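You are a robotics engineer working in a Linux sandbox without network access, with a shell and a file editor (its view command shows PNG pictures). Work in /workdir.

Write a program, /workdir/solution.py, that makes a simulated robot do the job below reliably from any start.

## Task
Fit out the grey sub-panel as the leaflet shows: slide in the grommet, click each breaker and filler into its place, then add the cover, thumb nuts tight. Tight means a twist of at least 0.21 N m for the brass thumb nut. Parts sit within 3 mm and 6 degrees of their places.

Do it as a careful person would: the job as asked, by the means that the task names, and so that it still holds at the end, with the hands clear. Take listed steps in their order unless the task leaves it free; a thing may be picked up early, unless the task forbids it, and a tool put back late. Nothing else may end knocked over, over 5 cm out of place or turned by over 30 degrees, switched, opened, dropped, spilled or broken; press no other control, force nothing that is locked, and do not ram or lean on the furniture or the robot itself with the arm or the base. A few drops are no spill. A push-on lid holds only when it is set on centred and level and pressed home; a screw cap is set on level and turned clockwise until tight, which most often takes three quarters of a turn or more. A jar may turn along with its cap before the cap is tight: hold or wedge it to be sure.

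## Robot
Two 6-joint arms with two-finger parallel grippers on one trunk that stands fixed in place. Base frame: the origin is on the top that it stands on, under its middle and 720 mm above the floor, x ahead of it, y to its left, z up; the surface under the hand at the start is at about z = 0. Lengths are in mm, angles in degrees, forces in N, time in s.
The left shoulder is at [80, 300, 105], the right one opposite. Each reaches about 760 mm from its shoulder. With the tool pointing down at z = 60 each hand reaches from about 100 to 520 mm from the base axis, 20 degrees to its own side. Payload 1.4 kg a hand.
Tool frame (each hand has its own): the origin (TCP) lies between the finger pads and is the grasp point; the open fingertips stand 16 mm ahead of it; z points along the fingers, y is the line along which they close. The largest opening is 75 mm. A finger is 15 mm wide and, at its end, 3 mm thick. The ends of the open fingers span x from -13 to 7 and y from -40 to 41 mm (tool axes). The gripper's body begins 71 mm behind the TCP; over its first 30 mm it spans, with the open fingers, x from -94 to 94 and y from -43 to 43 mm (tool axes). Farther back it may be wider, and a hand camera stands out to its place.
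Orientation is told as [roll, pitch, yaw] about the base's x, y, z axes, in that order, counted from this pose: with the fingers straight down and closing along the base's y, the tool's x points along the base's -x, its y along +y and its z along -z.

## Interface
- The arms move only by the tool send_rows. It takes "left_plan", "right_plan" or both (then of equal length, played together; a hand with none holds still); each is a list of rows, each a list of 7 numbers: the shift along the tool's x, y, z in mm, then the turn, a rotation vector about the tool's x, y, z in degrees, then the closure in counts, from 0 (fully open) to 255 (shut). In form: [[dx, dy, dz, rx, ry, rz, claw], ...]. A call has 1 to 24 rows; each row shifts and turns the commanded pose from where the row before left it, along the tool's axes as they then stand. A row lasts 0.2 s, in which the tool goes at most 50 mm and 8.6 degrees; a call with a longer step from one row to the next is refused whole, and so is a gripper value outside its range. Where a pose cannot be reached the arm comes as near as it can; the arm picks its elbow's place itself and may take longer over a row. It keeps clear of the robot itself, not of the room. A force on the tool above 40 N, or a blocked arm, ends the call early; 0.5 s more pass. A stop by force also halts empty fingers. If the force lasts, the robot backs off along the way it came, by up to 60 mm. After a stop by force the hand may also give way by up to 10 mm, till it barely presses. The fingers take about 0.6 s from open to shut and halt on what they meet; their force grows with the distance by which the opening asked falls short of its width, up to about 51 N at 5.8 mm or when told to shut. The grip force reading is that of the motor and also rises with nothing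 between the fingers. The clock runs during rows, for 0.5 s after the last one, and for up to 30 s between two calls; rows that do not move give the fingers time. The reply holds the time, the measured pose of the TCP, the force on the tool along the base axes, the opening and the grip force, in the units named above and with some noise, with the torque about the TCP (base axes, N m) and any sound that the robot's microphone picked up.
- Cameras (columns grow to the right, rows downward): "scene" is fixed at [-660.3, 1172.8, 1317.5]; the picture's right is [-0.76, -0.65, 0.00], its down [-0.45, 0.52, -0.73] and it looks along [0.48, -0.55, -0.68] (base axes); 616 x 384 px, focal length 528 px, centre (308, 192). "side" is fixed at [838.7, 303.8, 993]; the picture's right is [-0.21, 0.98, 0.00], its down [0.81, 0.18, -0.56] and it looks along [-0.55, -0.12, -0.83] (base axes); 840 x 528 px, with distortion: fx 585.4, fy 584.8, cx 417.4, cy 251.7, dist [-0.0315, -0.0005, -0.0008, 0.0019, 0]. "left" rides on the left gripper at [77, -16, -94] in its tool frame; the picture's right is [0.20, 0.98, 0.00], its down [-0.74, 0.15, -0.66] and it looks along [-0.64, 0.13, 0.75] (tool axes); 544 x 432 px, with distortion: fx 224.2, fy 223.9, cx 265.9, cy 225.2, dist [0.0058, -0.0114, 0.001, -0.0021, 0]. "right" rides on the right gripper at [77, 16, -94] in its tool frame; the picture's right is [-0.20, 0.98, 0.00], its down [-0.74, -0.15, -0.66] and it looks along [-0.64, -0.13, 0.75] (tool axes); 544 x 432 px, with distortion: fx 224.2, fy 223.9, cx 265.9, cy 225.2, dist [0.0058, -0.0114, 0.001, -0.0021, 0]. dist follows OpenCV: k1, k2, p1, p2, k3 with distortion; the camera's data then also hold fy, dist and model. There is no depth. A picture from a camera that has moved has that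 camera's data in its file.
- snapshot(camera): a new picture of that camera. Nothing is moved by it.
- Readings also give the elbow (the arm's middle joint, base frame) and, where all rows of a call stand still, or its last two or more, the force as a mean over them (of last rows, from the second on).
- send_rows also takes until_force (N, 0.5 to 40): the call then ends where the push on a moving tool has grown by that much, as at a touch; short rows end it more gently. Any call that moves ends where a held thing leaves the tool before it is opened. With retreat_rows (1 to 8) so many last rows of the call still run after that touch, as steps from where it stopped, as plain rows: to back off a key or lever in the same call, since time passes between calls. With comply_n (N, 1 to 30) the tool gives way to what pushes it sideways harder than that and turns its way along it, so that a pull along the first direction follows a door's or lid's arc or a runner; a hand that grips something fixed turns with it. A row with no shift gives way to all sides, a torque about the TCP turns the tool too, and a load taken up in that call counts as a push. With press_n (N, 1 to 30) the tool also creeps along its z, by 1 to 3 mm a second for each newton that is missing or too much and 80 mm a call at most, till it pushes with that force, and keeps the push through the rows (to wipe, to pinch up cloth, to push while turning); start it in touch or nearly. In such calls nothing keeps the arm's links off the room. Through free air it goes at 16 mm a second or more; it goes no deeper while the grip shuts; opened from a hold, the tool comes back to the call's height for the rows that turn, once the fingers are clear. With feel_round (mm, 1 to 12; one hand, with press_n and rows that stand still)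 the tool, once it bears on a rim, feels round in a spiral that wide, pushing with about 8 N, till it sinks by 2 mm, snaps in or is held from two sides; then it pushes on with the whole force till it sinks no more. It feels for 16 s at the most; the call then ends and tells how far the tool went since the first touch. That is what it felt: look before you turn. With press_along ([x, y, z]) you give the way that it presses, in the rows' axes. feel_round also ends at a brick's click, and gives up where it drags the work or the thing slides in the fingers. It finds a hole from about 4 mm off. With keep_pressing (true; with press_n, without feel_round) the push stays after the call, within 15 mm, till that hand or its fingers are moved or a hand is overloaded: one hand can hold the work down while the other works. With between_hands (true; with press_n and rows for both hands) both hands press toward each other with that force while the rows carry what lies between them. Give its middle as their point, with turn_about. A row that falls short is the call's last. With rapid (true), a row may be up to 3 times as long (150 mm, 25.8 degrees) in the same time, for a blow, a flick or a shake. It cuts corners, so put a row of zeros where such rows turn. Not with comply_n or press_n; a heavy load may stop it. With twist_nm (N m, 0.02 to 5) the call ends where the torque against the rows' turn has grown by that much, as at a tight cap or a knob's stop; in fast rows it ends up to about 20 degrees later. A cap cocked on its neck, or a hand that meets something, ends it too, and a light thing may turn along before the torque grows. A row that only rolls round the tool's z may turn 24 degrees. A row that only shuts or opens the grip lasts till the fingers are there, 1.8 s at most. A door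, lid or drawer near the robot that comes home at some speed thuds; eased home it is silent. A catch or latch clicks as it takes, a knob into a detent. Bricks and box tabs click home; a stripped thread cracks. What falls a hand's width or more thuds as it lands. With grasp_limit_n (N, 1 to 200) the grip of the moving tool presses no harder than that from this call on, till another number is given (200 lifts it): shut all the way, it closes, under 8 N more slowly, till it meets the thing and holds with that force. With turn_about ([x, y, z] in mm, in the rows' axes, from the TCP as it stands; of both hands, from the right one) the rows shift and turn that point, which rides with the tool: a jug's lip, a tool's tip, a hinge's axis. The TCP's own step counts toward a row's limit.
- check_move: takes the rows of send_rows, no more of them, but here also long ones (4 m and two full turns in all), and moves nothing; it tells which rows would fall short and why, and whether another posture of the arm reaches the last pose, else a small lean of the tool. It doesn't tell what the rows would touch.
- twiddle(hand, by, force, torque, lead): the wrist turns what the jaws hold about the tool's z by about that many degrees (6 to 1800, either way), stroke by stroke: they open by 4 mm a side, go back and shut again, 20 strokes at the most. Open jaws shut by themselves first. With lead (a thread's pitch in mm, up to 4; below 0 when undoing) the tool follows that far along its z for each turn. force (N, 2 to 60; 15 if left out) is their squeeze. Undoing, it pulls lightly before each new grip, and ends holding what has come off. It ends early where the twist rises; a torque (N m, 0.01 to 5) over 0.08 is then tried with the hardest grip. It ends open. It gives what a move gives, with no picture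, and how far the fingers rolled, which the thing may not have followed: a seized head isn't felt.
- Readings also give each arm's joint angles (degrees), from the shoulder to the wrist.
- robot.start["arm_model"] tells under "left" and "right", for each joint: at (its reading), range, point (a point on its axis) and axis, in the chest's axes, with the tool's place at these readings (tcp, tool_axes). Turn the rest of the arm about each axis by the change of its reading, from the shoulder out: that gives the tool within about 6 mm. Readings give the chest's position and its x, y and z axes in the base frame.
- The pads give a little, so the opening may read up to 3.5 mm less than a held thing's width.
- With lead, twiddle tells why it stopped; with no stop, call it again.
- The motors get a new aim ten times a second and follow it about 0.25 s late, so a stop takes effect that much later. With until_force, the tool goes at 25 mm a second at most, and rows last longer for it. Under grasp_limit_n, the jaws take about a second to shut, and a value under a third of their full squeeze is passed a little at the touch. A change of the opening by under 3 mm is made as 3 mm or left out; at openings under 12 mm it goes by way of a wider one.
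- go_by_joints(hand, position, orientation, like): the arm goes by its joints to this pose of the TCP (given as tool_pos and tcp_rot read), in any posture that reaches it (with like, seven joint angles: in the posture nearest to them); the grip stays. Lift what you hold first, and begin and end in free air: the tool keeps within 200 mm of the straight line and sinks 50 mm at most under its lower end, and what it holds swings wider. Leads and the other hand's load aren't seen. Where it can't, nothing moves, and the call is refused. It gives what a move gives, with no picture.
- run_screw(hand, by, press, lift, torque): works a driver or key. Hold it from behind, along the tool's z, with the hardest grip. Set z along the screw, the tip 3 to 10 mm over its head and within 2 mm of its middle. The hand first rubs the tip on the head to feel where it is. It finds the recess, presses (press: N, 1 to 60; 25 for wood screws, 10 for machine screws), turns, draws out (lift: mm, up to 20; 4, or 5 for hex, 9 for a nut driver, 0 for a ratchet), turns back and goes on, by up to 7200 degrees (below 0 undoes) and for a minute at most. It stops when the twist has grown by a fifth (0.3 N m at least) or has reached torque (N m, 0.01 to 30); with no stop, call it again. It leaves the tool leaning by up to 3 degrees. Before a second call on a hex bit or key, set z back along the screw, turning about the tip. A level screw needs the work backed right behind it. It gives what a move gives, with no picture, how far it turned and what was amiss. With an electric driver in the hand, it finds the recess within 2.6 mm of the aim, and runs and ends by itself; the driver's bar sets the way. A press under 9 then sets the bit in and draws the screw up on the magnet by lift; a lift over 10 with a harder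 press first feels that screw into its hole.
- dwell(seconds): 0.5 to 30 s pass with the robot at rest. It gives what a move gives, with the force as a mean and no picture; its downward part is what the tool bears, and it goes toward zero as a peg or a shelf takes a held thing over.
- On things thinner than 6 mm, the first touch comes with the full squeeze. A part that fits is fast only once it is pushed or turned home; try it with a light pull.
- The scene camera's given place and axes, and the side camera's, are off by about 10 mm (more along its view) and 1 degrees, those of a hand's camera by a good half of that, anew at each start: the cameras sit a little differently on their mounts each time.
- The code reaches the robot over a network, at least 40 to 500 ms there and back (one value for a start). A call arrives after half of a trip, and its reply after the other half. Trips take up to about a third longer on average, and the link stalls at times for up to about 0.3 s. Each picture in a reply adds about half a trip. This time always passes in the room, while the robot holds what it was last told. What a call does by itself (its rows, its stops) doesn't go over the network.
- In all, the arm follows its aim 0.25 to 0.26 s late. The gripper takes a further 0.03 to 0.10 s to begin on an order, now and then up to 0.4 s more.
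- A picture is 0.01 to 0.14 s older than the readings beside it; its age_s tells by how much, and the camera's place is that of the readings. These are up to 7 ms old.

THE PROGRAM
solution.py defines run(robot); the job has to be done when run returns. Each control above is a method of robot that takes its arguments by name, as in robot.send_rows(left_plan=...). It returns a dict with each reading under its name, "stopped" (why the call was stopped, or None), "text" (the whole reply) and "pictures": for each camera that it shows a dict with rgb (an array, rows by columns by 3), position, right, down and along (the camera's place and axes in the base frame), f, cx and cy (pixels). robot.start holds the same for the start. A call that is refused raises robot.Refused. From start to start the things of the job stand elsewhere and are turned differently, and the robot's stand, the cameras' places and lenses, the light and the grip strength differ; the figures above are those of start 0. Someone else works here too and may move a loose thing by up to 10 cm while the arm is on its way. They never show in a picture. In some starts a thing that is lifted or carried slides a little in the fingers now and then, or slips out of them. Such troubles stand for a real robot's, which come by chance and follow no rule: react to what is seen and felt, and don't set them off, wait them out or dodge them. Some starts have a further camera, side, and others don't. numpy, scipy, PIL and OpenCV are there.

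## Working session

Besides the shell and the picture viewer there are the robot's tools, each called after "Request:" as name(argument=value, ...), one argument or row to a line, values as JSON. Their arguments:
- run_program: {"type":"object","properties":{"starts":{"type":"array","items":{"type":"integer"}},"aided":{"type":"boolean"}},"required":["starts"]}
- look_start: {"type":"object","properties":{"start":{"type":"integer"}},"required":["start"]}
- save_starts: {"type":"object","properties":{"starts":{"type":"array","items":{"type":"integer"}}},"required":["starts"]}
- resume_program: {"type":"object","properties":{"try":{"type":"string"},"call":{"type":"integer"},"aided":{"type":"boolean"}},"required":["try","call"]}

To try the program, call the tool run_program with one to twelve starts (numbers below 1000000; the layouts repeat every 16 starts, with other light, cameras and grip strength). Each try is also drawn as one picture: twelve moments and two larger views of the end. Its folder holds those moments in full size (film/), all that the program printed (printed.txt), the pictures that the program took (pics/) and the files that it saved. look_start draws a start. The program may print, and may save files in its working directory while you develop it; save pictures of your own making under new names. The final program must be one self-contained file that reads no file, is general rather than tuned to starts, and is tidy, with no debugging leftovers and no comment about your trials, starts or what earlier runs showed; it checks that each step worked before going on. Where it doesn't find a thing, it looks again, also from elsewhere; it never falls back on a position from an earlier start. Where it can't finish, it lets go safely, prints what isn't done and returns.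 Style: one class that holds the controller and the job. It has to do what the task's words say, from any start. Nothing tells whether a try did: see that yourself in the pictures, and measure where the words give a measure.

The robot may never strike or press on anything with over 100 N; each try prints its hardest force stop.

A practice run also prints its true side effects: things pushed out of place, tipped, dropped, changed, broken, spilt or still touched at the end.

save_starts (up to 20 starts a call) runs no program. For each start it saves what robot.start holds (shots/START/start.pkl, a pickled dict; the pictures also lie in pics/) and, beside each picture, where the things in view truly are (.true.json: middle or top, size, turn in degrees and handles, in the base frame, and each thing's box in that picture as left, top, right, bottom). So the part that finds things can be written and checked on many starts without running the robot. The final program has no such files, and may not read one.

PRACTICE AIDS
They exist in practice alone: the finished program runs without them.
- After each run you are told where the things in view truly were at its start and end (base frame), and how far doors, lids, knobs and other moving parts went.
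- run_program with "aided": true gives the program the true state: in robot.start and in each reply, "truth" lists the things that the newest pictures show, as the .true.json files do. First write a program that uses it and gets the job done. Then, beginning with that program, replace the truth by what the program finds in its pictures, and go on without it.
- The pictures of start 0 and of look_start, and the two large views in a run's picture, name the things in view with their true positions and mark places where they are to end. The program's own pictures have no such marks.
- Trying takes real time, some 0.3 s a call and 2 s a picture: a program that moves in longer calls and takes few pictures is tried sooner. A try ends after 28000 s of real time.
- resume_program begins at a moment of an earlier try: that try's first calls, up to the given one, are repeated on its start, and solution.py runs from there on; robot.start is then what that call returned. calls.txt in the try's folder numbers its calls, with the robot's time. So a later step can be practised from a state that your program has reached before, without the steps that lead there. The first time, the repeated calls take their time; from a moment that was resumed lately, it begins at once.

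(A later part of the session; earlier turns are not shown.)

View /workdir/v/a.png

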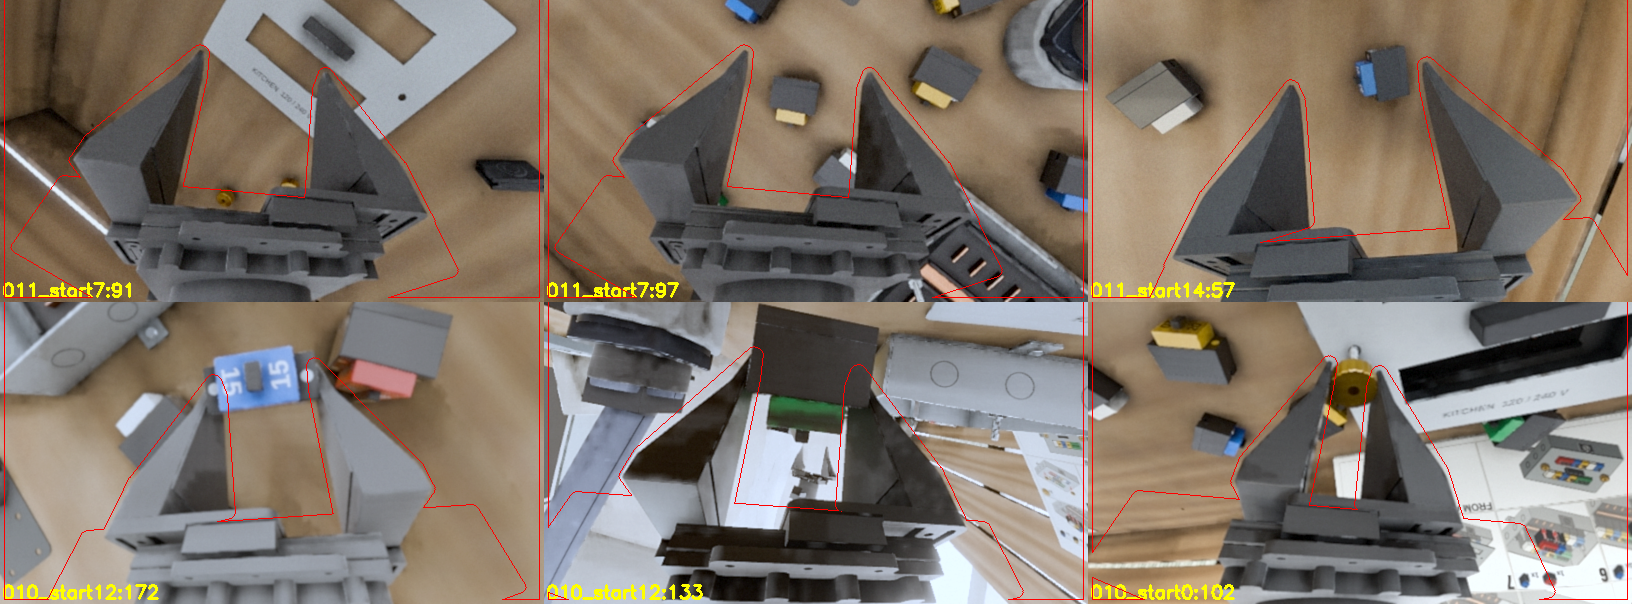

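```bash
cd /workdir; ls; wc -l src/*; cat build.py; cat ed.py
```

```text
build.py
cal0.pkl
cal1.pkl
cal10.pkl
cal11.pkl
cal12.pkl
cal2.pkl
cal5.pkl
cal6.pkl
cal9.pkl
colours.pkl
dat.py
dev.py
devbase.py
ed.py
gather.py
meas.pkl
mos.py
o1.txt
o2.txt
old
ovs.py
pics
pix.npy
pix2.npy
runs
shots
solution.py
src
start0
t1.py
t10.py
t11.py
t12.py
t13.py
t14.py
t15.py
t16.py
t17.py
t17b.py
t18.py
t19.py
t2.py
t20.py
t21.py
t22.py
t23.py
t24.py
t25.py
t26.py
t27.py
t28.py
t29.py
t3.py
t30.py
t4.py
t5.py
t6.py
t7.py
t8.py
t9.py
truth.py
v
vw.py
x1.py
x2.py
zm.py
zz.py
  118 src/a_geom.py
  284 src/b_shapes.py
  219 src/c_sight.py
  154 src/d_filter.py
  201 src/e_look.py
  138 src/f_move.py
   76 src/g_plan.py
  109 src/h_survey.py
   83 src/i_handle.py
   73 src/j_job.py
 1455 total
import sys,glob,pickle,zlib,base64
src=''.join(open(f).read() for f in sorted(glob.glob('src/[a-y]_*.py')))
if len(sys.argv)==1: open('solution.py','w').write(src+open('src/z_run.py').read());sys.exit()
st='STATE=None;CALL=0\n'
if len(sys.argv)>2:
    st='STATE=%r;CALL=%s\n'%(base64.b64encode(zlib.compress(open(f'runs/{sys.argv[2]}/ck/{sys.argv[3]}.pkl','rb').read())).decode(),sys.argv[3])
open('solution.py','w').write(src+open('devbase.py').read()+st+open(sys.argv[1]).read())
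def sub(p,*pairs):
    s=open(p).read()
    for a,b in pairs:
        assert a in s,(p,a);s=s.replace(a,b)
    open(p,'w').write(s)
def between(p,a,b,new):
    s=open(p).read();i=s.index(a);j=s.index(b,i) if b else len(s);open(p,'w').write(s[:i]+new+s[j:])
```

```bash
cd /workdir; cat src/a_geom.py src/b_shapes.py
```

```text
"""Fit out the sub-panel: grommet, breakers and fillers, cover and thumb nuts.

Lengths are in mm and angles in degrees; a pose is a 4 x 4 matrix. The hand cameras
find the things and, in the same filter, the errors of the arms' own readings.
"""
import itertools
from types import SimpleNamespace as Record

import cv2
import numpy as np
from scipy.spatial.transform import Rotation

X, Y, Z = 0, 1, 2


def shift(x=0.0, y=0.0, z=0.0):
    """A translation; arrays give a stack of them."""
    offset = np.stack(np.broadcast_arrays(x, y, z), -1)
    pose = np.tile(np.eye(4), offset.shape[:-1] + (1, 1))
    pose[..., :3, 3] = offset
    return pose


def turn(axis, degrees):
    """A rotation about a coordinate axis; an array gives a stack of them."""
    angle = np.radians(degrees)
    pose = np.tile(np.eye(4), np.shape(angle) + (1, 1))
    i, j = (axis + 1) % 3, (axis + 2) % 3
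    pose[..., i, i] = pose[..., j, j] = np.cos(angle)
    pose[..., j, i] = np.sin(angle)
    pose[..., i, j] = -np.sin(angle)
    return pose


def nudge(pose, twist):
    """The pose shifted, and turned about its own origin, along its parent's axes."""
    twist = np.asarray(twist, float)
    moved = shift(*(pose[:3, 3] + twist[..., :3]).T)
    moved[..., :3, :3] = Rotation.from_rotvec(twist[..., 3:], degrees=True).as_matrix() @ pose[:3, :3]
    return moved


def twist_between(start, end):
    """The twist with which nudge takes start to end."""
    spin = Rotation.from_matrix(end[..., :3, :3] @ np.swapaxes(start[..., :3, :3], -1, -2))
    return np.concatenate([end[..., :3, 3] - start[..., :3, 3], spin.as_rotvec(degrees=True)], -1)


def inverse(pose):
    return np.linalg.inv(pose)


def carry(pose, points):
    """Points of the pose's frame, told in its parent's."""
    return points @ np.swapaxes(pose[..., :3, :3], -1, -2) + pose[..., None, :3, 3]


def norm(vectors):
    return np.linalg.norm(vectors, axis=-1)


def grid(*axes):
    """Every combination of the values, one array for each axis."""
    return [a.ravel() for a in np.meshgrid(*axes, indexing="ij")]


# The arms: six turning joints, each after a fixed step from the one before.
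DOWN = turn(Y, 180)
JOINT_AXES = (Z, Y, Y, Y, X, Z)
JOINT_STEPS = shift(*np.transpose([(60, 0, 105), (20, 0, 0), (0, 0, 264), (245, 0, 60), (0, 0, -74), (0, 0, 0)]))
WRIST_TO_TOOL = DOWN @ shift(44, 0, 166.3)
JOINT_LOW = np.array([-144, -84, -68, -170, -84, -114])
JOINT_HIGH = np.array([144, 110, 81, -4.5, 84, 114])
SHOULDER_Y = 300

# An arm's errors, by their spread: for each joint an offset, a gain, a sag under the hand's weight
# and play; then the shift of the hand on the wrist, and the shift and turn of its camera.
ARM_ERRORS = np.array([3, 3, 3, 3, 3, 3,
                       0.1, 0.25, 0.15, 0.15, 0.1, 0.1,
                       0.01, 0.07, 0.04, 0.8, 1.3, 0.1,
                       0.13, 0.07, 0.09, 0.12, 0.15, 0.08,
                       0.8, 0.8, 0.8, 5, 5, 5, 0.5, 0.5, 0.5])
TRUNK_ERRORS = np.array([4, 0.15, 1.2])  # Its height, roll and pitch over the table.
JOINT_ERRORS, PLAY, HAND_ERROR, MOUNT_ERROR = slice(0, 24), slice(18, 24), slice(24, 27), slice(27, 33)


def chain(side, joints):
    """The frames of the six links and of the tool; side is 1 on the left, -1 on the right."""
    frame, frames = shift(y=side * SHOULDER_Y), []
    for i, axis in enumerate(JOINT_AXES):
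        frame = frame @ JOINT_STEPS[i] @ turn(axis, joints[..., i])
        frames.append(frame)
    return np.stack(frames + [frame @ WRIST_TO_TOOL], -3)


def solve_joints(side, tool):
    """The joint angles for tool poses; NaN where the arm is too short."""
    wrist = shift(-60, -side * SHOULDER_Y, -105) @ tool @ inverse(WRIST_TO_TOOL)
    swing = np.arctan2(wrist[..., Y, 3], wrist[..., X, 3])
    wrist = turn(Z, -np.degrees(swing)) @ wrist
    pitch = np.arctan2(wrist[..., X, Z], wrist[..., Z, Z])
    roll = -np.arcsin(np.clip(wrist[..., Y, Z], -1, 1))
    spin = np.arctan2(wrist[..., Y, X], wrist[..., Y, Y])
    out, up = wrist[..., X, 3] - 20 + 74 * np.sin(pitch), wrist[..., Z, 3] + 74 * np.cos(pitch)
    upper, fore, span = 264, np.hypot(245, 60), np.hypot(out, up)
    with np.errstate(invalid="ignore"):
        lean = np.arctan2(out, up) - np.arccos((upper**2 + span**2 - fore**2) / (2 * upper * span))
        bend = np.arctan2(245, -60) - np.arccos((upper**2 + fore**2 - span**2) / (2 * upper * fore))
    return np.degrees(np.stack([swing, lean, bend, pitch - lean - bend, roll, spin], -1))


def error_terms(side, joints):
    """What each joint's offset, gain, sag and play is multiplied by at these joint angles."""
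    links = chain(side, joints)
    levers = carry(links[..., 6, :, :], np.array([[-40.0, 0, -110]])) - links[..., :6, :3, 3]
    axes = np.stack([links[..., i, :3, axis] for i, axis in enumerate(JOINT_AXES)], -2)
    ones = np.ones_like(joints)
    return np.stack([ones, np.radians(joints), np.cross(axes, levers)[..., Z] / -100, ones], -2)


# The hands, told for the right one; the left one is its mirror image in y.
OPEN_WIDTH = 75.0
FINGER_OUTLINES = {
    -1: ((5.9, -23.1, -70.9), (5.6, -23.4, -47.7), (5.6, -8.1, -10.8), (5.5, -5.5, 4.3), (5.7, -3.1, 16.3),
         (5.8, 0.3, 14.5), (-7.2, -0.4, 15.3), (-53.5, -2.3, -38.8)),
    1: ((-63.4, 2.6, -47.6), (-9.3, -1.0, 10.6), (4.8, -0.6, 16.5), (6.0, 1.9, 15.9), (5.7, 4.7, 1.3),
        (6.2, 6.6, -11.5), (5.8, 24.4, -53.5), (6.6, 23.7, -61.5), (-17.5, 16.7, -66.0)),
}


def claw_for(width):
    return int(round(np.clip(255 * (1 - width / OPEN_WIDTH), 0, 255)))


def camera_pose(picture):
    pose = shift(*picture["position"])
    pose[:3, :3] = Rotation.from_matrix(np.transpose([picture[axis] for axis in ("right", "down", "along")])).as_matrix()
    return pose


def arm_spheres(side):
    """Rows of link, x, y, z, radius and finger (-1, 1, or 0 for none) that cover an arm with its hand shut."""
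    rows = [(1, 0, 0, z, 48, 0) for z in (165, 215, 264)]
    rows += [(2, x, 0, 60, 48, 0) for x in (50, 115, 180, 245)] + [(3, 0, 0, -74, 52, 0), (6, -44, 0, -120, 48, 0)]
    rows += [(6, x, y, -83, 13, 0) for x in (-84, -44, -4) for y in (-48, -16, 16, 48)]
    rows += [(6, x, y - 16 * side, z, 14, 0) for x, z in ((88, -91), (96, -104), (70, -110)) for y in (-11, 11)]
    rows += [(6, 30, -8 * side, -115, 16, 0)]
    for z in (14.5, 9, 3, -4, -11, -22, -35, -48, -60):
        radius = np.interp(z, (-48, -11, 4, 16), (11.5, 4, 2.7, 1.5))
        edge = np.interp(z, (-48, 16), (-62, -6))
        for sign in (-1, 1):
            rows += [(6, x, sign * radius, z, radius, sign) for x in np.linspace(edge + radius, 6 - radius, 3)]
            rows += [(6, x, 0, z, 0, sign) for x in (edge, 6) if z > -40]
    return np.array(rows)


# Colours come in clouds: brightness against the table's (as a logarithm), redness, greenness, and their spreads.
CLOUDS = {
    "wood": [(0.2, 0.17, 0.01, 0.11, 0.05, 0.014), (0.05, 0.28, 0.01, 0.14, 0.06, 0.014), (-0.15, 0.35, 0.01, 0.18, 0.06, 0.015),
             (-0.5, 0.32, 0.01, 0.3, 0.055, 0.017)],
    "dark": [(-0.42, -0.03, -0.01, 0.3, 0.05, 0.014), (-0.15, 0.03, 0.005, 0.2, 0.05, 0.015), (-1.45, 0.13, -0.01, 0.35, 0.11, 0.02)],
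    "light": [(0.46, -0.06, 0, 0.17, 0.06, 0.014)],
    "glare": [(0.55, 0.07, 0.015, 0.15, 0.04, 0.014)],
    "yellow": [(0.42, 0.2, 0.04, 0.15, 0.07, 0.018), (0.25, 0.43, 0.1, 0.24, 0.1, 0.03), (-0.3, 0.85, 0.19, 0.5, 0.13, 0.06)],
    "red": [(0.08, 0.4, -0.2, 0.25, 0.13, 0.05), (-0.5, 1.0, -0.46, 0.45, 0.25, 0.13)],
    "green": [(0.1, -0.15, 0.28, 0.25, 0.07, 0.1), (-0.6, -0.2, 0.58, 0.5, 0.16, 0.18)],
    "blue": [(0.2, -0.48, -0.06, 0.23, 0.13, 0.02), (-0.5, -0.75, -0.09, 0.45, 0.22, 0.03)],
}

# The things are made of boxes. Each material has its clouds and its usual colour on a top and on a side.
MATERIALS = {
    "wood": ("wood", (0.52, 0.40, 0.28)),
    "steel": ("light glare dark", (0.56, 0.57, 0.58), (0.38, 0.41, 0.43)),
    "floor": ("light glare dark", (0.36, 0.39, 0.41)),
    "base": ("dark", (0.20, 0.20, 0.21), (0.08, 0.08, 0.08)),
    "copper": ("wood dark glare yellow red", (0.90, 0.60, 0.42), (0.22, 0.12, 0.08)),
    "stud": ("light glare dark", (0.75, 0.75, 0.75), (0.50, 0.52, 0.53)),
    "body": ("dark", (0.17, 0.17, 0.18)),
    "blue": ("blue", (0.20, 0.36, 0.70)),
    "yellow": ("yellow glare", (0.77, 0.57, 0.14)),
    "red": ("red", (0.68, 0.13, 0.12)),
    "green": ("green", (0.18, 0.48, 0.23)),
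    "white": ("light glare", (0.74, 0.73, 0.70)),
    "plate": ("light glare", (0.60, 0.61, 0.62)),
    "paper": ("light glare dark yellow red green blue", (0.74, 0.73, 0.70)),
    "rubber": ("dark", (0.12, 0.12, 0.13)),
    "brass": ("yellow glare light", (0.62, 0.43, 0.10)),
    "other": (" ".join(CLOUDS), (0, 0, 0)),
}
NUMBER = {name: number for number, name in enumerate(MATERIALS)}


def shape(boxes):
    """Boxes (material, x range, y range, z range[, pose]) as arrays, with points along their edges."""
    spans = np.array([box[1:4] for box in boxes], float)
    frames = np.array([box[4] if len(box) > 4 else np.eye(4) for box in boxes]) @ shift(*spans.mean(-1).T)
    half = np.ptp(spans, axis=-1) / 2
    corners = carry(frames, half[:, None] * list(itertools.product((-1, 1), repeat=3))).reshape(-1, 3)
    middle = (corners.min(0) + corners.max(0)) / 2
    radius = norm(corners - middle).max()
    edges = [np.zeros((0, 6))]
    for box, frame, size in zip(boxes, frames, half):
        for axis in np.flatnonzero(size > 1.9) if box[0] != "other" else ():
            count = max(1, int(2 * size[axis] / np.clip(radius / 25, 2.5, 8)))
            spots = np.roll(np.transpose(grid((2 * np.arange(count) + 1) / count - 1, (-1, 1), (-1, 1))), axis, 1)
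            edges.append(np.c_[carry(frame, spots * size), np.tile(frame[:3, axis], (len(spots), 1))])
    edges = np.vstack(edges)
    spans = zip(corners.min(0), corners.max(0))
    lattice = np.transpose(grid(*(np.linspace(low, high, min(int((high - low) / 22) + 2, 12)) for low, high in spans)))
    return Record(frames=frames, half=half, material=np.array([NUMBER[box[0]] for box in boxes]), edges=edges,
                  corners=corners, middle=middle, radius=radius, footprint=lattice,
                  landmarks=corners[:8][np.argsort(corners[:8, Z])[:4]],
                  hull=np.r_[corners[::len(corners) // 50 + 1], edges[::len(edges) // 60 + 1, :3]])


def about(half, centre=0.0):
    return centre - half, centre + half


def disc(material, radius, height, sides):
    chord = about(radius * np.tan(np.pi / sides))
    return [(material, about(radius), chord, height, turn(Z, 360 * i / sides)) for i in range(sides // 2)]


WALL_BESIDE_PANEL = 690.0
SIGHT = 350.0
BACK_OFF = 45.0
LIFT = 35.0
PITCH = 25.4
ROW_X = 45.0
SEAT_Z = 14.0
RIM_Z = 55.6
STUD_Y = 103.0
STUD_TOP = 76.6
NOTCH = (-106.5, 0.0, 25.6)


def panel_boxes():
    """The panel's x points away from its notch."""
    boxes = [("floor", about(105), about(122), (0, 3)), ("steel", (105, 108), about(125), (0, RIM_Z)),
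             ("steel", (-108, -105), about(18), (0, NOTCH[Z])), ("base", about(81.6), about(81.6), (3, SEAT_Z)),
             ("copper", about(8), about(78), (SEAT_Z, 15.8))]
    for s in (-1, 1):
        boxes += [("steel", about(105), about(1.5, s * 123.5), (0, RIM_Z)),
                  ("steel", (-108, -105), (s * 18, s * 125), (0, RIM_Z)),
                  ("steel", about(11.7), (s * 125, s * 146.8), (0, 2.5)),
                  ("stud", about(5.1), about(5.1, s * STUD_Y), (3, 54.7)),
                  ("stud", about(2.3), about(2.3, s * STUD_Y), (54.7, STUD_TOP))]
        boxes += [("base", about(1.8, s * x), about(78), (SEAT_Z, 20.2)) for x in (13.2, 76.8)]
        boxes += [("base", about(81.6), (s * 78, s * 81.6), (SEAT_Z, 20.2))]
        boxes += [("copper", about(12, s * ROW_X), about(1.22, (i - 2.5) * PITCH), (SEAT_Z, 21.5)) for i in range(6)]
    return boxes


def breaker_boxes(colour, poles):
    """A breaker stands on its z = 0, with its length along x."""
    half = poles * PITCH / 2 - 0.4
    boxes = [("body", about(29), about(half), (0, 40)), (colour, about(18), about(half), (40, 54))]
    return boxes + ([("rubber", about(3.25), about(half - 6.2), (54, 61))] if colour != "white" else [])


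def cover_boxes():
    """The cover's axes are the panel's when it is on."""
    sheet = (0, 2.5)
    boxes = [("plate", about(25), about(78), sheet), ("rubber", about(6.25), about(30), (sheet[1], 26))]
    for s in (-1, 1):
        boxes += [("plate", (s * 65, s * 108), about(125), sheet), ("plate", about(65), (s * 78, s * 125), sheet)]
    return boxes


POLES = {"green": 2, "red": 2, "blue": 1, "yellow": 1, "white": 1}
SHAPES = {
    **{colour: shape(breaker_boxes(colour, poles)) for colour, poles in POLES.items()},
    "panel": shape(panel_boxes()),
    "cover": shape(cover_boxes()),
    "grommet": shape([("rubber", about(2.2), about(18), (4, 34))]
                     + [("rubber", (s * 2.2, s * 7), about(22), (0, 34)) for s in (-1, 1)]),
    "nut": shape(disc("brass", 13.4, (6.5, 18), 16) + disc("brass", 6.5, (0, 6.5), 6)),
    "leaflet": shape([("paper", (0, 3), about(210), (0, 301), shift(z=3) @ turn(Y, 30))]),
}


# The ways in which each kind can rest.
UPRIGHT, ON_SIDE, ON_END, UPSIDE_DOWN = np.eye(4), turn(X, 90), turn(Y, 90), turn(X, 180)
TUMBLES = {**{colour: [UPRIGHT, ON_SIDE, ON_END] for colour in POLES}, "cover": [UPRIGHT], "leaflet": [UPRIGHT],
           "white": [UPRIGHT, ON_SIDE, ON_END, UPSIDE_DOWN], "grommet": [UPRIGHT, ON_END], "nut": [UPRIGHT, ON_SIDE, UPSIDE_DOWN]}


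def resting(kind, tumble):
    """The pose in which a thing, so tumbled, rests on the table over the origin."""
    corners = carry(tumble, SHAPES[kind].corners)
    low, high = corners.min(0), corners.max(0)
    return shift(*-(low + high)[:2] / 2, -low[Z]) @ tumble


def grasps(frame, width, yaws, tilts, fitting_tilt=-1, aside=0):
    """Grasps from above whose fingertips reach 6 mm past the frame's origin; at yaw 0 they close along its y."""
    return [Record(tool=frame @ turn(Z, yaw) @ DOWN @ shift(aside) @ turn(Y, tilt) @ shift(z=-10), width=width,
                   opening=min(width + 22, OPEN_WIDTH), tilt=abs(tilt), fits=abs(tilt) <= fitting_tilt, cost=aside / 4)
            for yaw in yaws for tilt in sorted({*tilts, *np.negative(tilts)})]


def breaker_grasps(colour, poles):
    height = SHAPES[colour].corners[:, Z].max()
    return (grasps(shift(z=26), 58, (90, 270), (0, 8, 16, 30, 42, 45, 48, 60, 75, 90, 105, 120, 135), 16)
            + grasps(shift(z=31), 58, (90, 270), (0, 8, 16), 16, aside=12.3 * poles - 8.3)
            + grasps(shift(z=26), poles * PITCH - 0.8, (0, 180), (0, 20, 45, 70, 90, 110))
            + grasps(shift(z=height / 2) @ turn(X, 90), height, (0, 180), (0, 20, 40, 140, 160, 180)))


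GRASPS = {
    **{colour: breaker_grasps(colour, poles) for colour, poles in POLES.items()},
    "grommet": grasps(shift(z=21), 14, (90, 270), (0, 10, 20, 32, 44), 10)
    + grasps(shift(z=19), 44, (0, 180), (0, 20, 45, 70, 90, 110)),
    "cover": grasps(shift(z=14.5), 12.5, (90, 270), (0, 10, 20, 30, 40), 40),
    "nut": grasps(shift(z=11), 28, range(0, 360, 30), (0,), 0) + grasps(shift(z=13), 28, range(0, 360, 30), (20, 35)),
}


def row_of_places(x, colours):
    """The places of a row, from the panel's left; each is entered a little aside from the one before."""
    ends = np.cumsum([POLES[colour] for colour in colours])
    return [Record(kind=colour, pose=shift(x, (3 - end + POLES[colour] / 2) * PITCH, SEAT_Z),
                   lift=72, level=11, entered=5.2, aside=-5 * (end > POLES[colour])) for colour, end in zip(colours, ends)]


# What the leaflet shows, in its order. A part comes in from the height lift, is aimed at the height level
# and is in below the height entered.
PLACES = [Record(kind="grommet", pose=shift(*NOTCH) @ shift(z=-4), lift=50, level=37, entered=20, aside=0),
          *row_of_places(ROW_X, ("green", "yellow", "blue", "yellow", "white")),
          *row_of_places(-ROW_X, ("blue", "white", "yellow", "blue", "red")),
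          Record(kind="cover", pose=shift(z=RIM_Z), lift=45, level=25, entered=5, aside=0),
          *(Record(kind="nut", pose=shift(0, y, RIM_Z + 2.5), lift=40, level=22, entered=17, aside=0) for y in (STUD_Y, -STUD_Y))]
INVENTORY = [place.kind for place in PLACES] + ["leaflet"]


def gaps(points, frames, half):
    """The distance from each point to the nearest of the boxes; below zero inside one."""
    beyond = np.abs(carry(inverse(frames), points)) - half[:, None]
    return (norm(np.maximum(beyond, 0)) + np.minimum(beyond.max(-1), 0)).min(0)


def centred(grip, nominal):
    """A thing's pose in the tool's frame once the fingers have shut on it: they centre and square it."""
    _, _, _, _, tilt, _ = twist_between(nominal, grip)
    pivot = carry(grip @ inverse(nominal), np.zeros((1, 3)))[0]
    return shift(pivot[X], 0, pivot[Z]) @ turn(Y, tilt) @ nominal


def room_around(points, radii, things):
    """How far each of the spheres is from the nearest of the things, up to 40 mm."""
    room, radii = np.full(points.shape[:-1], 40.0), np.broadcast_to(radii, points.shape[:-1])
    low, high = points - (radii + 40)[..., None], points + (radii + 40)[..., None]
    for thing in things:
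        corners = carry(thing.pose, thing.shape.corners)
        near = np.ones(room.shape, bool)
        for axis in (Z, Y, X):
            near &= (low[..., axis] < corners[:, axis].max()) & (high[..., axis] > corners[:, axis].min())
        if near.any():
            distances = gaps(points[near], thing.pose @ thing.shape.frames, thing.shape.half) - radii[near]
            room[near] = np.minimum(room[near], distances)
    return room


def cheapest_chain(costs, is_goal, step_cost=6):
    """The cheapest way from pose 0 to a goal in up to four moves, as (grasp, pose) pairs, with its cost.

    costs[pose, grasp] is paid at both ends of a move."""
    values, choices = np.where(is_goal, 0, np.inf), []
    for _ in range(4):
        arrivals = costs + values[:, None]
        departures = costs + arrivals.min(0) + step_cost
        choices.append((departures.argmin(1), arrivals.argmin(0)))
        values = np.where(is_goal, 0, departures.min(1))
    steps, pose = [], 0
    for grasp_at, pose_by in reversed(choices):
        if not is_goal[pose]:
            steps.append((grasp_at[pose], pose_by[grasp_at[pose]]))
            pose = steps[-1][1]
    return values[0], steps


def gather(things):
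    """The boxes of several things, in the base frame."""
    return Record(frames=np.concatenate([thing.pose @ thing.shape.frames for thing in things]),
                  half=np.concatenate([thing.shape.half for thing in things]),
                  material=np.concatenate([thing.shape.material for thing in things]))


def cast(eyes, rays, boxes):
    """For each ray, from one eye or its own: how far along it the first box lies, its material and how level the face is."""
    back = inverse(boxes.frames).transpose(1, 0, 2)[:3].astype(np.float32)
    start = back[..., :3] @ np.float32(eyes).reshape(-1, 3).T + back[..., 3:]
    slope = 1 / (back[..., :3] @ np.float32(rays).T + 1e-12)
    middle, spread = -start * slope, np.float32(boxes.half.T[..., None]) * np.abs(slope)
    entries = middle - spread
    entry = entries.max(0)
    entry[(entry > (middle + spread).min(0)) | (entry < 0)] = np.inf
    box, ray = entry.argmin(0), np.arange(len(rays))
    hit = np.isfinite(entry[box, ray])
    level = np.where(hit, boxes.frames[box, Z, entries[:, box, ray].argmax(0)] ** 2, 1)
    return entry[box, ray], np.where(hit, boxes.material[box], NUMBER["wood"]), level
```

```bash
cd /workdir; cat src/c_sight.py src/d_filter.py
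```

```text
# Pictures are read as brightness, red against blue and green against both.
OPPONENTS = np.array([[1 / 3, 1 / 3, 1 / 3], [0.7, 0, -0.7], [-0.4, 0.8, -0.4]], np.float32)
TINTS = np.array([(tints[0], tints[-1]) for _, *tints in MATERIALS.values()]) @ OPPONENTS.T
CLOUD_ROWS = np.concatenate(list(CLOUDS.values()), dtype=np.float32)
CLOUD_MATERIALS = np.array([[name in material[0].split() for material in MATERIALS.values()]
                            for name, rows in CLOUDS.items() for _ in rows], np.float32)


def project(lens, points):
    """The pixels at which points, told in the camera's frame, show."""
    depth = np.maximum(points[..., Z], 1.0)
    x, y = np.clip(points[..., X] / depth, -4, 4), np.clip(points[..., Y] / depth, -4, 4)
    k1, k2, p1, p2, _ = lens["dist"]
    r2 = np.minimum(x * x + y * y, 3)
    gain = 1 + r2 * (k1 + r2 * k2)
    return np.stack([lens["f"] * (x * gain + 2 * p1 * x * y + p2 * (r2 + 2 * x * x)) + lens["cx"],
                     lens["fy"] * (y * gain + p1 * (r2 + 2 * y * y) + 2 * p2 * x * y) + lens["cy"]], -1)


def pixels_of(view, points):
    return project(view.lens, carry(inverse(view.camera), points))


def rays_of(view, pixels):
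    """The directions, in the base frame, in which the pixels look."""
    lens = view.lens
    rays = np.c_[(pixels - (lens["cx"], lens["cy"])) / lens["f"], np.ones(len(pixels))]
    rays[:, :2] += (pixels - project(lens, rays)) / lens["f"]
    return rays @ view.camera[:3, :3].T


def on_level(view, pixels, height):
    """Where the pixels' rays meet a level plane."""
    eye, rays = view.camera[:3, 3], rays_of(view, pixels)
    return eye + rays * (height - eye[Z]) / np.minimum(rays[:, Z:], -1e-3)


def sample(image, pixels):
    """The image's values at the pixels; zero outside it."""
    spots = pixels.reshape(-1, 2).astype(np.float32)
    padded = np.resize(spots, (len(spots) // 256 + 1, 256, 2)) if len(spots) else np.zeros((1, 1, 2), np.float32)
    values = cv2.remap(image, padded, None, cv2.INTER_LINEAR).reshape(-1, *image.shape[2:])
    return values[:len(spots)].reshape(pixels.shape[:-1] + image.shape[2:])


def finger_outline(side, width):
    """For each finger, the corners of its outline as the hand's camera sees it, in the tool's frame."""
    return [((np.array(corners) + (0, sign * width / 2, 0)) * (1, -side, 1))[::-side]
            for sign, corners in FINGER_OUTLINES.items()]


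def hand_mask(lens, side, width, mount):
    """One where the hand does not hide the room from its camera."""
    clear = np.zeros(lens["rgb"].shape[:2], np.uint8)
    clear[4:-4, 4:-4] = 1
    rail = np.transpose(grid((4, -90), (-62, 62), (-67, -85)))
    for corners in finger_outline(side, width) + [rail]:
        hull = cv2.convexHull(project(lens, carry(inverse(mount), corners)).round().astype(np.int32))
        cv2.fillConvexPoly(clear, hull, 0)
        cv2.polylines(clear, [hull], True, 0, 7)
    return clear.astype(np.float32)


def table_brightness(colour):
    brightness, redness, greenness = colour[::4, ::4].reshape(-1, 3).T
    wooden = (np.abs(redness / (brightness + 0.05) - 0.27) < 0.12) & (np.abs(greenness) < 0.02) & (brightness > 0.22)
    return np.median(np.r_[brightness[wooden], np.full(600, 0.44)])


def chart(view, pixels, things):
    """For those of the pixels that are clear of the hand: how like each material they are, and what the things put there."""
    pixels = pixels[sample(view.clear, pixels) > 0.99]
    colour = sample(view.colour, pixels + 0.5)
    features = np.c_[np.log((colour[:, 0] + 0.03) / (view.brightness + 0.03)), colour[:, 1:] / (colour[:, :1] + 0.05)]
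    odds = (1 + (((features[:, None] - CLOUD_ROWS[:, :3]) / CLOUD_ROWS[:, 3:]) ** 2).sum(-1) / 8) ** -5.5 / CLOUD_ROWS[:, 3:].prod(1)
    likeness = odds @ CLOUD_MATERIALS / odds.sum(1, keepdims=True)
    rays = rays_of(view, pixels)
    depth, material, level = cast(view.camera[:3, 3], rays, gather(things))
    return Record(pixels=pixels, rays=rays, colour=colour, likeness=likeness, depth=depth, material=material, level=level,
                  explained=likeness[np.arange(len(rays)), material])


def pixels_over(view, points, count):
    """About so many pixels, evenly over the patch of the picture that the points span."""
    outline = pixels_of(view, points).clip(0, view.clear.shape[::-1])
    return np.transpose(grid(*np.linspace(outline.min(0), outline.max(0), int(count**0.5)).T))


def local_tints(view, things):
    """The colour of each material, on tops and on sides, in the part of the picture that shows the first thing."""
    patch = chart(view, pixels_over(view, carry(things[0].pose, things[0].shape.corners), 600), things)
    weights = np.eye(len(MATERIALS))[patch.material, :, None] * (patch.explained * [patch.level, 1 - patch.level]).T[:, None]
    return (np.einsum("nmk,nc->mkc", weights, patch.colour) + 4 * TINTS) / (weights.sum(0)[..., None] + 4)


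def seen_edges(view, thing, pose, others):
    """The thing's edges that should show: rows of point, direction and the colour step across them."""
    eye = view.camera[:3, 3]
    edges = thing.shape.edges
    edges = edges[sample(view.clear, pixels_of(view, carry(pose, edges[:, :3]))) > 0.99]
    things = [Record(shape=thing.shape, pose=pose)] + others
    boxes, tints = gather(things), TINTS if thing.kind == "panel" else local_tints(view, things)
    rays = carry(pose, edges[:, :3]) - eye
    shows = (cast(eye, rays, boxes)[0] > 0.996) & (rays @ view.camera[:3, Z] > 20)
    edges, rays = edges[shows], rays[shows]
    across = np.cross(rays, edges[:, 3:] @ pose[:3, :3].T)
    step, usable = 0, norm(across) > 0.25 * norm(rays)
    across *= (norm(rays) / norm(across) / view.lens["f"])[:, None]
    for sign in (-1, 1):
        _, material, level = cast(eye, rays + sign * across, boxes)
        step = step + sign * (tints[material, 0] * level[:, None] + tints[material, 1] * (1 - level[:, None]))
        usable &= material != NUMBER["other"]
    usable &= norm(step) > 0.07
    return np.c_[edges[usable], step[usable] / norm(step[usable])[:, None]]


def edge_pixels(view, edges, pose):
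    """Where the edges show, and the picture's directions across them."""
    points = carry(pose, edges[:, :3])
    pixels = pixels_of(view, points)
    along = pixels_of(view, points + edges[:, 3:6] @ pose[:3, :3].T) - pixels
    return points, pixels, along[:, ::-1] * (-1, 1) / (norm(along)[:, None] + 1e-9)


def find_steps(view, pixels, normals, steps, reach):
    """How far off, across each edge, the picture has its colour step, and how strong that is."""
    offsets = np.arange(-reach - 1.5, reach + 1.6, 0.5)
    spots = pixels[:, None] + offsets[:, None] * normals[:, None]
    along = 1.2 * normals[:, None, ::-1] * (1, -1)
    profile = np.einsum("ntc,nc->nt", sum(sample(view.colour, spots + k * along) for k in (-1, 0, 1)), steps) / 3
    rise = (profile[:, 4:] + profile[:, 3:-1] - profile[:, 1:-3] - profile[:, :-4]) / 2
    before, here, after, offsets = rise[:, :-2], rise[:, 1:-1], rise[:, 2:], offsets[3:-3]
    merit = np.minimum(here, 0.12 + 0.2 * here) * np.exp(-0.5 * (offsets / (0.8 * reach)) ** 2)
    merit = np.where((here >= before) & (here > after), merit, -1)
    best = np.arange(len(pixels)), merit.argmax(1)
    fine = 0.25 * (before - after)[best] / np.minimum((before - 2 * here + after)[best], -1e-6)
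    return np.where(merit[best] > 0, [offsets[best[1]] + fine, here[best]], 0)


def align(view, edges, pose, expected, spread, reaches):
    """Move the pose till its edges lie on the picture's, given an expected pose and its covariance."""
    stiffness = np.linalg.inv(spread)
    for reach in reaches:
        points, pixels, normals = edge_pixels(view, edges, pose)
        offsets, strength = find_steps(view, pixels, normals, edges[:, 6:], reach)
        local = carry(inverse(view.camera), points)
        pull = np.c_[normals, -(normals * local[:, :2]).sum(1) / local[:, Z]] * view.lens["f"] / local[:, Z:]
        pull = pull @ view.camera[:3, :3].T
        slopes = np.c_[pull, np.radians(np.cross(points - pose[:3, 3], pull))]
        away, twist = twist_between(expected, pose), np.zeros(6)
        for tolerance in np.array([2, 2, 1, 1, 1]) * max(0.45, reach / 4):
            misfit = offsets - slopes @ twist
            weights = np.clip(strength / 0.08, 0, 1) ** 2 / (1 + (misfit / tolerance) ** 2) ** 2
            information = slopes.T @ (slopes * weights[:, None])
            evidence = slopes.T @ (weights * offsets)
            twist = np.linalg.solve(information + stiffness, evidence - stiffness @ away)
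        pose = nudge(pose, twist)
    agrees = (np.abs(misfit) < 0.8) & (strength > 0.025)
    bearings = np.radians(np.arange(0, 180, 15))
    holding = (slopes[:, :2] @ [np.cos(bearings), np.sin(bearings)] / norm(slopes[:, :2])[:, None].clip(1e-6)) ** 4
    firm = (agrees * np.clip(strength / 0.1, 0, 1)) @ holding
    return Record(pose=pose, information=information, evidence=evidence - information @ twist, edges=edges, agrees=agrees,
                  share=agrees.sum() / max(len(edges), 1), support=((firm + 1) / (holding.sum(0) + 2)).min(), hold=firm.min())


def rough_align(view, edges, pose, spread, blurs, random):
    """Seek the pose at which the edges best meet the blurred picture's, by rounds of random trials."""
    edges = edges[::len(edges) // 300 + 1]
    normals = edge_pixels(view, edges, pose)[2]
    wanted = (normals[:, :, None] * edges[:, None, 6:]).reshape(-1, 6)
    centre = np.zeros(6)
    for blur in blurs:
        smooth = cv2.GaussianBlur(view.colour, (0, 0), blur) * blur * 2.5
        slopes = np.dstack(np.gradient(smooth, axis=(1, 0))) * view.clear[..., None]
        twists = random.multivariate_normal(centre, spread, 500)
        pixels = pixels_of(view, carry(nudge(pose, twists), edges[:, :3]))
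        met = np.concatenate([sample(slopes[..., i:i + 3].copy(), pixels) for i in (0, 3)], -1)
        best = twists[np.argsort(-np.clip((met * wanted).sum(-1), -0.05, 0.12).sum(1))[:25]]
        centre, spread = best[:5].mean(0), np.cov(best.T) + 0.05 * spread
    return nudge(pose, centre)


def gains(view, patch, form, poses):
    """By how many pixels a charted patch is better explained with a shape at each of the poses, and how many it takes up."""
    count = len(patch.rays)
    eyes = np.repeat(inverse(poses)[:, :3] @ view.camera[:, 3], count, 0)
    depth, material, _ = cast(eyes, (patch.rays @ poses[:, :3, :3]).reshape(-1, 3), form)
    shows = (depth.reshape(-1, count) < patch.depth) & (patch.material != NUMBER["other"])
    return (shows * (patch.likeness[np.arange(count), material.reshape(-1, count)] - patch.explained)).sum(1), shows.sum(1)


def best_rest(view, patch, form, rest, spot, random):
    """The pose, resting thus near a spot, at which a shape best explains a charted patch; and its gain, if marked."""
    scale = np.array([0.3 * form.radius, 0.3 * form.radius, 60])
    swing = 180 if form is not SHAPES["leaflet"] else 5
    trials = np.c_[spot + random.normal(size=(160, 2)) * scale[:2], random.uniform(-swing, swing, 160)]
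    for shrink in (0.4, 0.22, 0.12, 0.06):
        poses = shift(*trials[:, :2].T) @ turn(Z, trials[:, 2]) @ rest
        scores, sizes = gains(view, patch, form, poses)
        best = np.argsort(-scores)[:int(20 * shrink) + 1]
        trials = np.r_[trials[best], random.choice(trials[best], 70) + random.normal(size=(70, 3)) * shrink * scale * (1, 1, swing / 180)]
    return poses[best[0]], scores[best[0]] * (scores[best[0]] > 0.42 * sizes[best[0]])


def standards(thing):
    """What a fit needs to be believed: the share of its edges that agree, in all and in its weakest direction, and the
    share of the thing that is in the picture, the first time and later. Last, the fit's own error in place and turn."""
    values = {"panel": (0.5, 0.2, 0.2, 0.2, (0.15, 0.04)), "cover": (0.65, 0.45, 0.45, 0.2, (0.8, 0.5)),
              "leaflet": (0.75, 0.5, 0.15, 0.15, (6, 2))}.get(thing.kind, (0.45, 0.21, 0.75, 0.55, (1.0, 1.0)))
    return Record(**dict(zip(("share", "support", "first", "later", "floor"), values)))


# The robot's own mast and the feet of its arms.
FIXTURES = Record(kind="fixtures", pose=np.eye(4), shape=shape(
    [("other", about(50), about(50), (0, 90)), ("other", (-160, 30), about(30), (90, 900))]
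    + [("other", (24, 103), about(102, side * SHOULDER_Y), (0, 8)) for side in (-1, 1)]
    + [("other", about(48, 60), about(48, side * SHOULDER_Y), (8, 150)) for side in (-1, 1)]))


class PanelFitter:
    """The controller and the job."""

    def __init__(self, robot):
        self.robot = robot
        self.random = np.random.default_rng(0)
        self.things = []
        self.entered = 0
        self.panel = None
        self.working = None
        self.covariance = np.diag(np.r_[TRUNK_ERRORS, ARM_ERRORS, ARM_ERRORS] ** 2)
        self.trunk_errors = np.zeros(3)
        self.arms = [Record(name=name, side=side, states=3 + np.arange(len(ARM_ERRORS)) + i * len(ARM_ERRORS),
                            errors=np.zeros(len(ARM_ERRORS)), joints=None, claw=0, load=None, spheres=arm_spheres(side),
                            lens=robot.start["pictures"][name], grey=np.zeros(3), finger_looks=0, panel_looks=0)
                     for i, (name, side) in enumerate((("right", -1), ("left", 1)))]
        self.read(robot.start)
        for arm in self.arms:
            arm.given_mount = inverse(chain(arm.side, arm.joints)[6]) @ camera_pose(arm.lens)

    # What is known of the arms and the things: one Kalman filter.

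    def read(self, reply):
        """Take in a reply's readings. Joints that have moved have new play."""
        for arm in self.arms:
            roll, pitch, yaw = reply[arm.name + "_tcp_rot"]
            tool = shift(*reply[arm.name + "_tool_pos"]) @ turn(Z, yaw) @ turn(Y, pitch) @ turn(X, roll) @ DOWN
            joints = solve_joints(arm.side, tool)
            if arm.joints is not None:
                kept, play = np.exp(-norm(joints - arm.joints) / 25 - np.abs(joints - arm.joints) / 10), arm.states[PLAY]
                arm.errors[PLAY] *= kept
                self.covariance[play] *= kept[:, None]
                self.covariance[:, play] *= kept
                self.covariance[play, play] += ARM_ERRORS[PLAY] ** 2 * (1 - kept**2)
            arm.joints, arm.width = joints, reply[arm.name + "_grip_width"]
            if arm.load:
                arm.load.pose = self.tool(arm) @ arm.load.grip

    def trunk(self):
        height, roll, pitch = self.trunk_errors
        return shift(z=height) @ turn(X, roll) @ turn(Y, pitch)

    def links(self, arm, joints=None):
        """Where the arm's links and its tool truly are at these readings, by default the present ones."""
        joints = arm.joints if joints is None else joints
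        bias = (error_terms(arm.side, joints) * arm.errors[JOINT_ERRORS].reshape(4, 6)).sum(-2)
        links = self.trunk() @ chain(arm.side, joints + bias)
        links[..., 6, :, :] = links[..., 6, :, :] @ shift(*arm.errors[HAND_ERROR])
        return links

    def joints_for(self, arm, tool):
        """The readings at which the tool truly has these poses."""
        true = solve_joints(arm.side, inverse(self.trunk()) @ tool @ shift(*-arm.errors[HAND_ERROR]))
        return true - (error_terms(arm.side, true - arm.errors[:6]) * arm.errors[JOINT_ERRORS].reshape(4, 6)).sum(-2)

    def tool(self, arm):
        return self.links(arm)[6]

    @staticmethod
    def mount(arm):
        return nudge(arm.given_mount, arm.errors[MOUNT_ERROR])

    def add(self, arm, kind, pose, doubt):
        """Enter a thing that rests where the arm has seen or left it; its x, y and yaw join the filter."""
        taken = {thing.states[0] for thing in self.things}
        states = np.arange(3) + next(i for i in itertools.count(self.arms[-1].states[-1] + 1, 3) if i not in taken)
        self.entered += 1
        thing = Record(number=self.entered, kind=kind, shape=SHAPES[kind], pose=pose, states=states, sightings=0, misses=0,
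                       votes=np.zeros(len(MATERIALS)), fitted=False, failures=[])
        self.covariance = np.pad(self.covariance, (0, max(0, states[-1] + 1 - len(self.covariance))))
        self.covariance[states] = self.covariance[:, states] = 0
        self.covariance[states, states] = np.square(doubt)
        ties = np.eye(len(self.covariance))
        ties[states] = 2 * ties[states] - self.sensitivity(arm, thing, pose)[[0, 1, 5]]
        self.covariance = ties @ self.covariance @ ties.T
        self.things.append(thing)
        return thing

    def sensitivity(self, arm, thing, pose):
        """How the thing's pose, as the arm's camera sees it, changes with each state."""
        links, slopes = self.links(arm), np.zeros((6, len(self.covariance)))
        axes = np.r_[links[range(6), :3, JOINT_AXES], links[6, :3, :3].T, np.eye(3)[:2]]
        pivots = np.r_[links[:6, :3, 3], np.tile((links[6] @ self.mount(arm))[:3, 3], (3, 1)), np.zeros((2, 3))]
        turns = -np.c_[np.radians(np.cross(axes, pose[:3, 3] - pivots)), axes].T
        shifts = np.r_[-links[6, :3, :3], np.zeros((3, 3))]
        slopes[:, arm.states[MOUNT_ERROR]] = np.c_[shifts, turns[:, 6:9]]
        if thing:
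            slopes[:, arm.states[JOINT_ERRORS]] = np.tile(turns[:, :6], 4) * error_terms(arm.side, arm.joints).ravel()
            slopes[:, arm.states[HAND_ERROR]] = shifts
            slopes[Z, 0], slopes[:, 1:3] = -1, turns[:, 9:]
            slopes[[0, 1, 5], thing.states] = 1
        return slopes

    def absorb(self, view, thing, fit, floor):
        """Correct the filter by the fit of a thing, or with none of the fingers; floor is a fit's own error."""
        arm, before = view.arm, view.camera
        softening = np.linalg.inv(np.eye(6) + fit.information @ np.diag(np.repeat(floor, 3) ** 2))
        information, evidence = softening @ fit.information, softening @ fit.evidence
        change = np.zeros(len(self.covariance))
        for _ in range(3):
            moved = view.camera @ inverse(before)
            axes, seen = np.kron(np.eye(2), moved[:3, :3]), moved @ fit.pose
            slopes = axes.T @ self.sensitivity(arm, thing, seen)
            miss = axes.T @ twist_between(thing.pose if thing else self.tool(arm), seen) + slopes @ change
            reach = self.covariance @ slopes.T
            gain = reach @ np.linalg.inv(np.eye(6) + information @ slopes @ reach)
            step = gain @ (information @ miss + evidence) - change
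            change += step
            self.trunk_errors += step[:3]
            for other in self.arms:
                other.errors += step[other.states]
            for other in self.things:
                x, y, yaw = step[other.states]
                other.pose = nudge(other.pose, (x, y, 0, 0, 0, yaw))
            view.camera = self.tool(arm) @ self.mount(arm)
        if arm.load:
            arm.load.pose = self.tool(arm) @ arm.load.grip
        self.covariance -= gain @ information @ reach.T
        self.covariance = (self.covariance + self.covariance.T) / 2

    # Looking.

    def view_of(self, arm, picture):
        """A hand camera's picture, white-balanced on the grey fingers, which also tell how it is mounted."""
        rgb = picture["rgb"].astype(np.float32) / 255
        mask = hand_mask(picture, arm.side, arm.width, self.mount(arm))
        arm.grey += np.median(rgb[cv2.erode(1 - mask, np.ones((31, 31))) > 0], 0) + 0.01
        rgb *= arm.grey.mean() / arm.grey
        view = Record(arm=arm, lens=picture, rgb=rgb, colour=rgb @ OPPONENTS.T, clear=np.ones_like(mask),
                      camera=self.tool(arm) @ self.mount(arm))
        view.brightness = table_brightness(view.colour)
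        if arm.finger_looks < 4 and arm.width > OPEN_WIDTH - 1:
            self.fit_fingers(view)
        view.clear = hand_mask(picture, arm.side, arm.width, self.mount(arm))
        return view

    def fit_fingers(self, view):
        arm, rows = view.arm, []
        for corners in finger_outline(arm.side, arm.width):
            for start, end in zip(corners, corners[1:]):
                count = max(2, int(norm(end - start) / 2.5))
                rows += [(*(start + (end - start) * (i + 0.5) / count), *(start - end) / norm(end - start), 0.6, 0.8, 0)
                         for i in range(count)]
        edges, tool = np.array(rows), self.tool(arm)
        slopes = self.sensitivity(arm, None, tool)
        spread = slopes @ self.covariance @ slopes.T
        start = tool if arm.finger_looks else rough_align(view, edges, tool, 2 * spread, (5, 3, 2), self.random)
        fit = align(view, edges, start, tool, spread, (4, 3, 2, 2))
        if fit.share > 0.55:
            self.absorb(view, None, fit, (0.3, 0.1))
            arm.finger_looks += 1
        return fit
```

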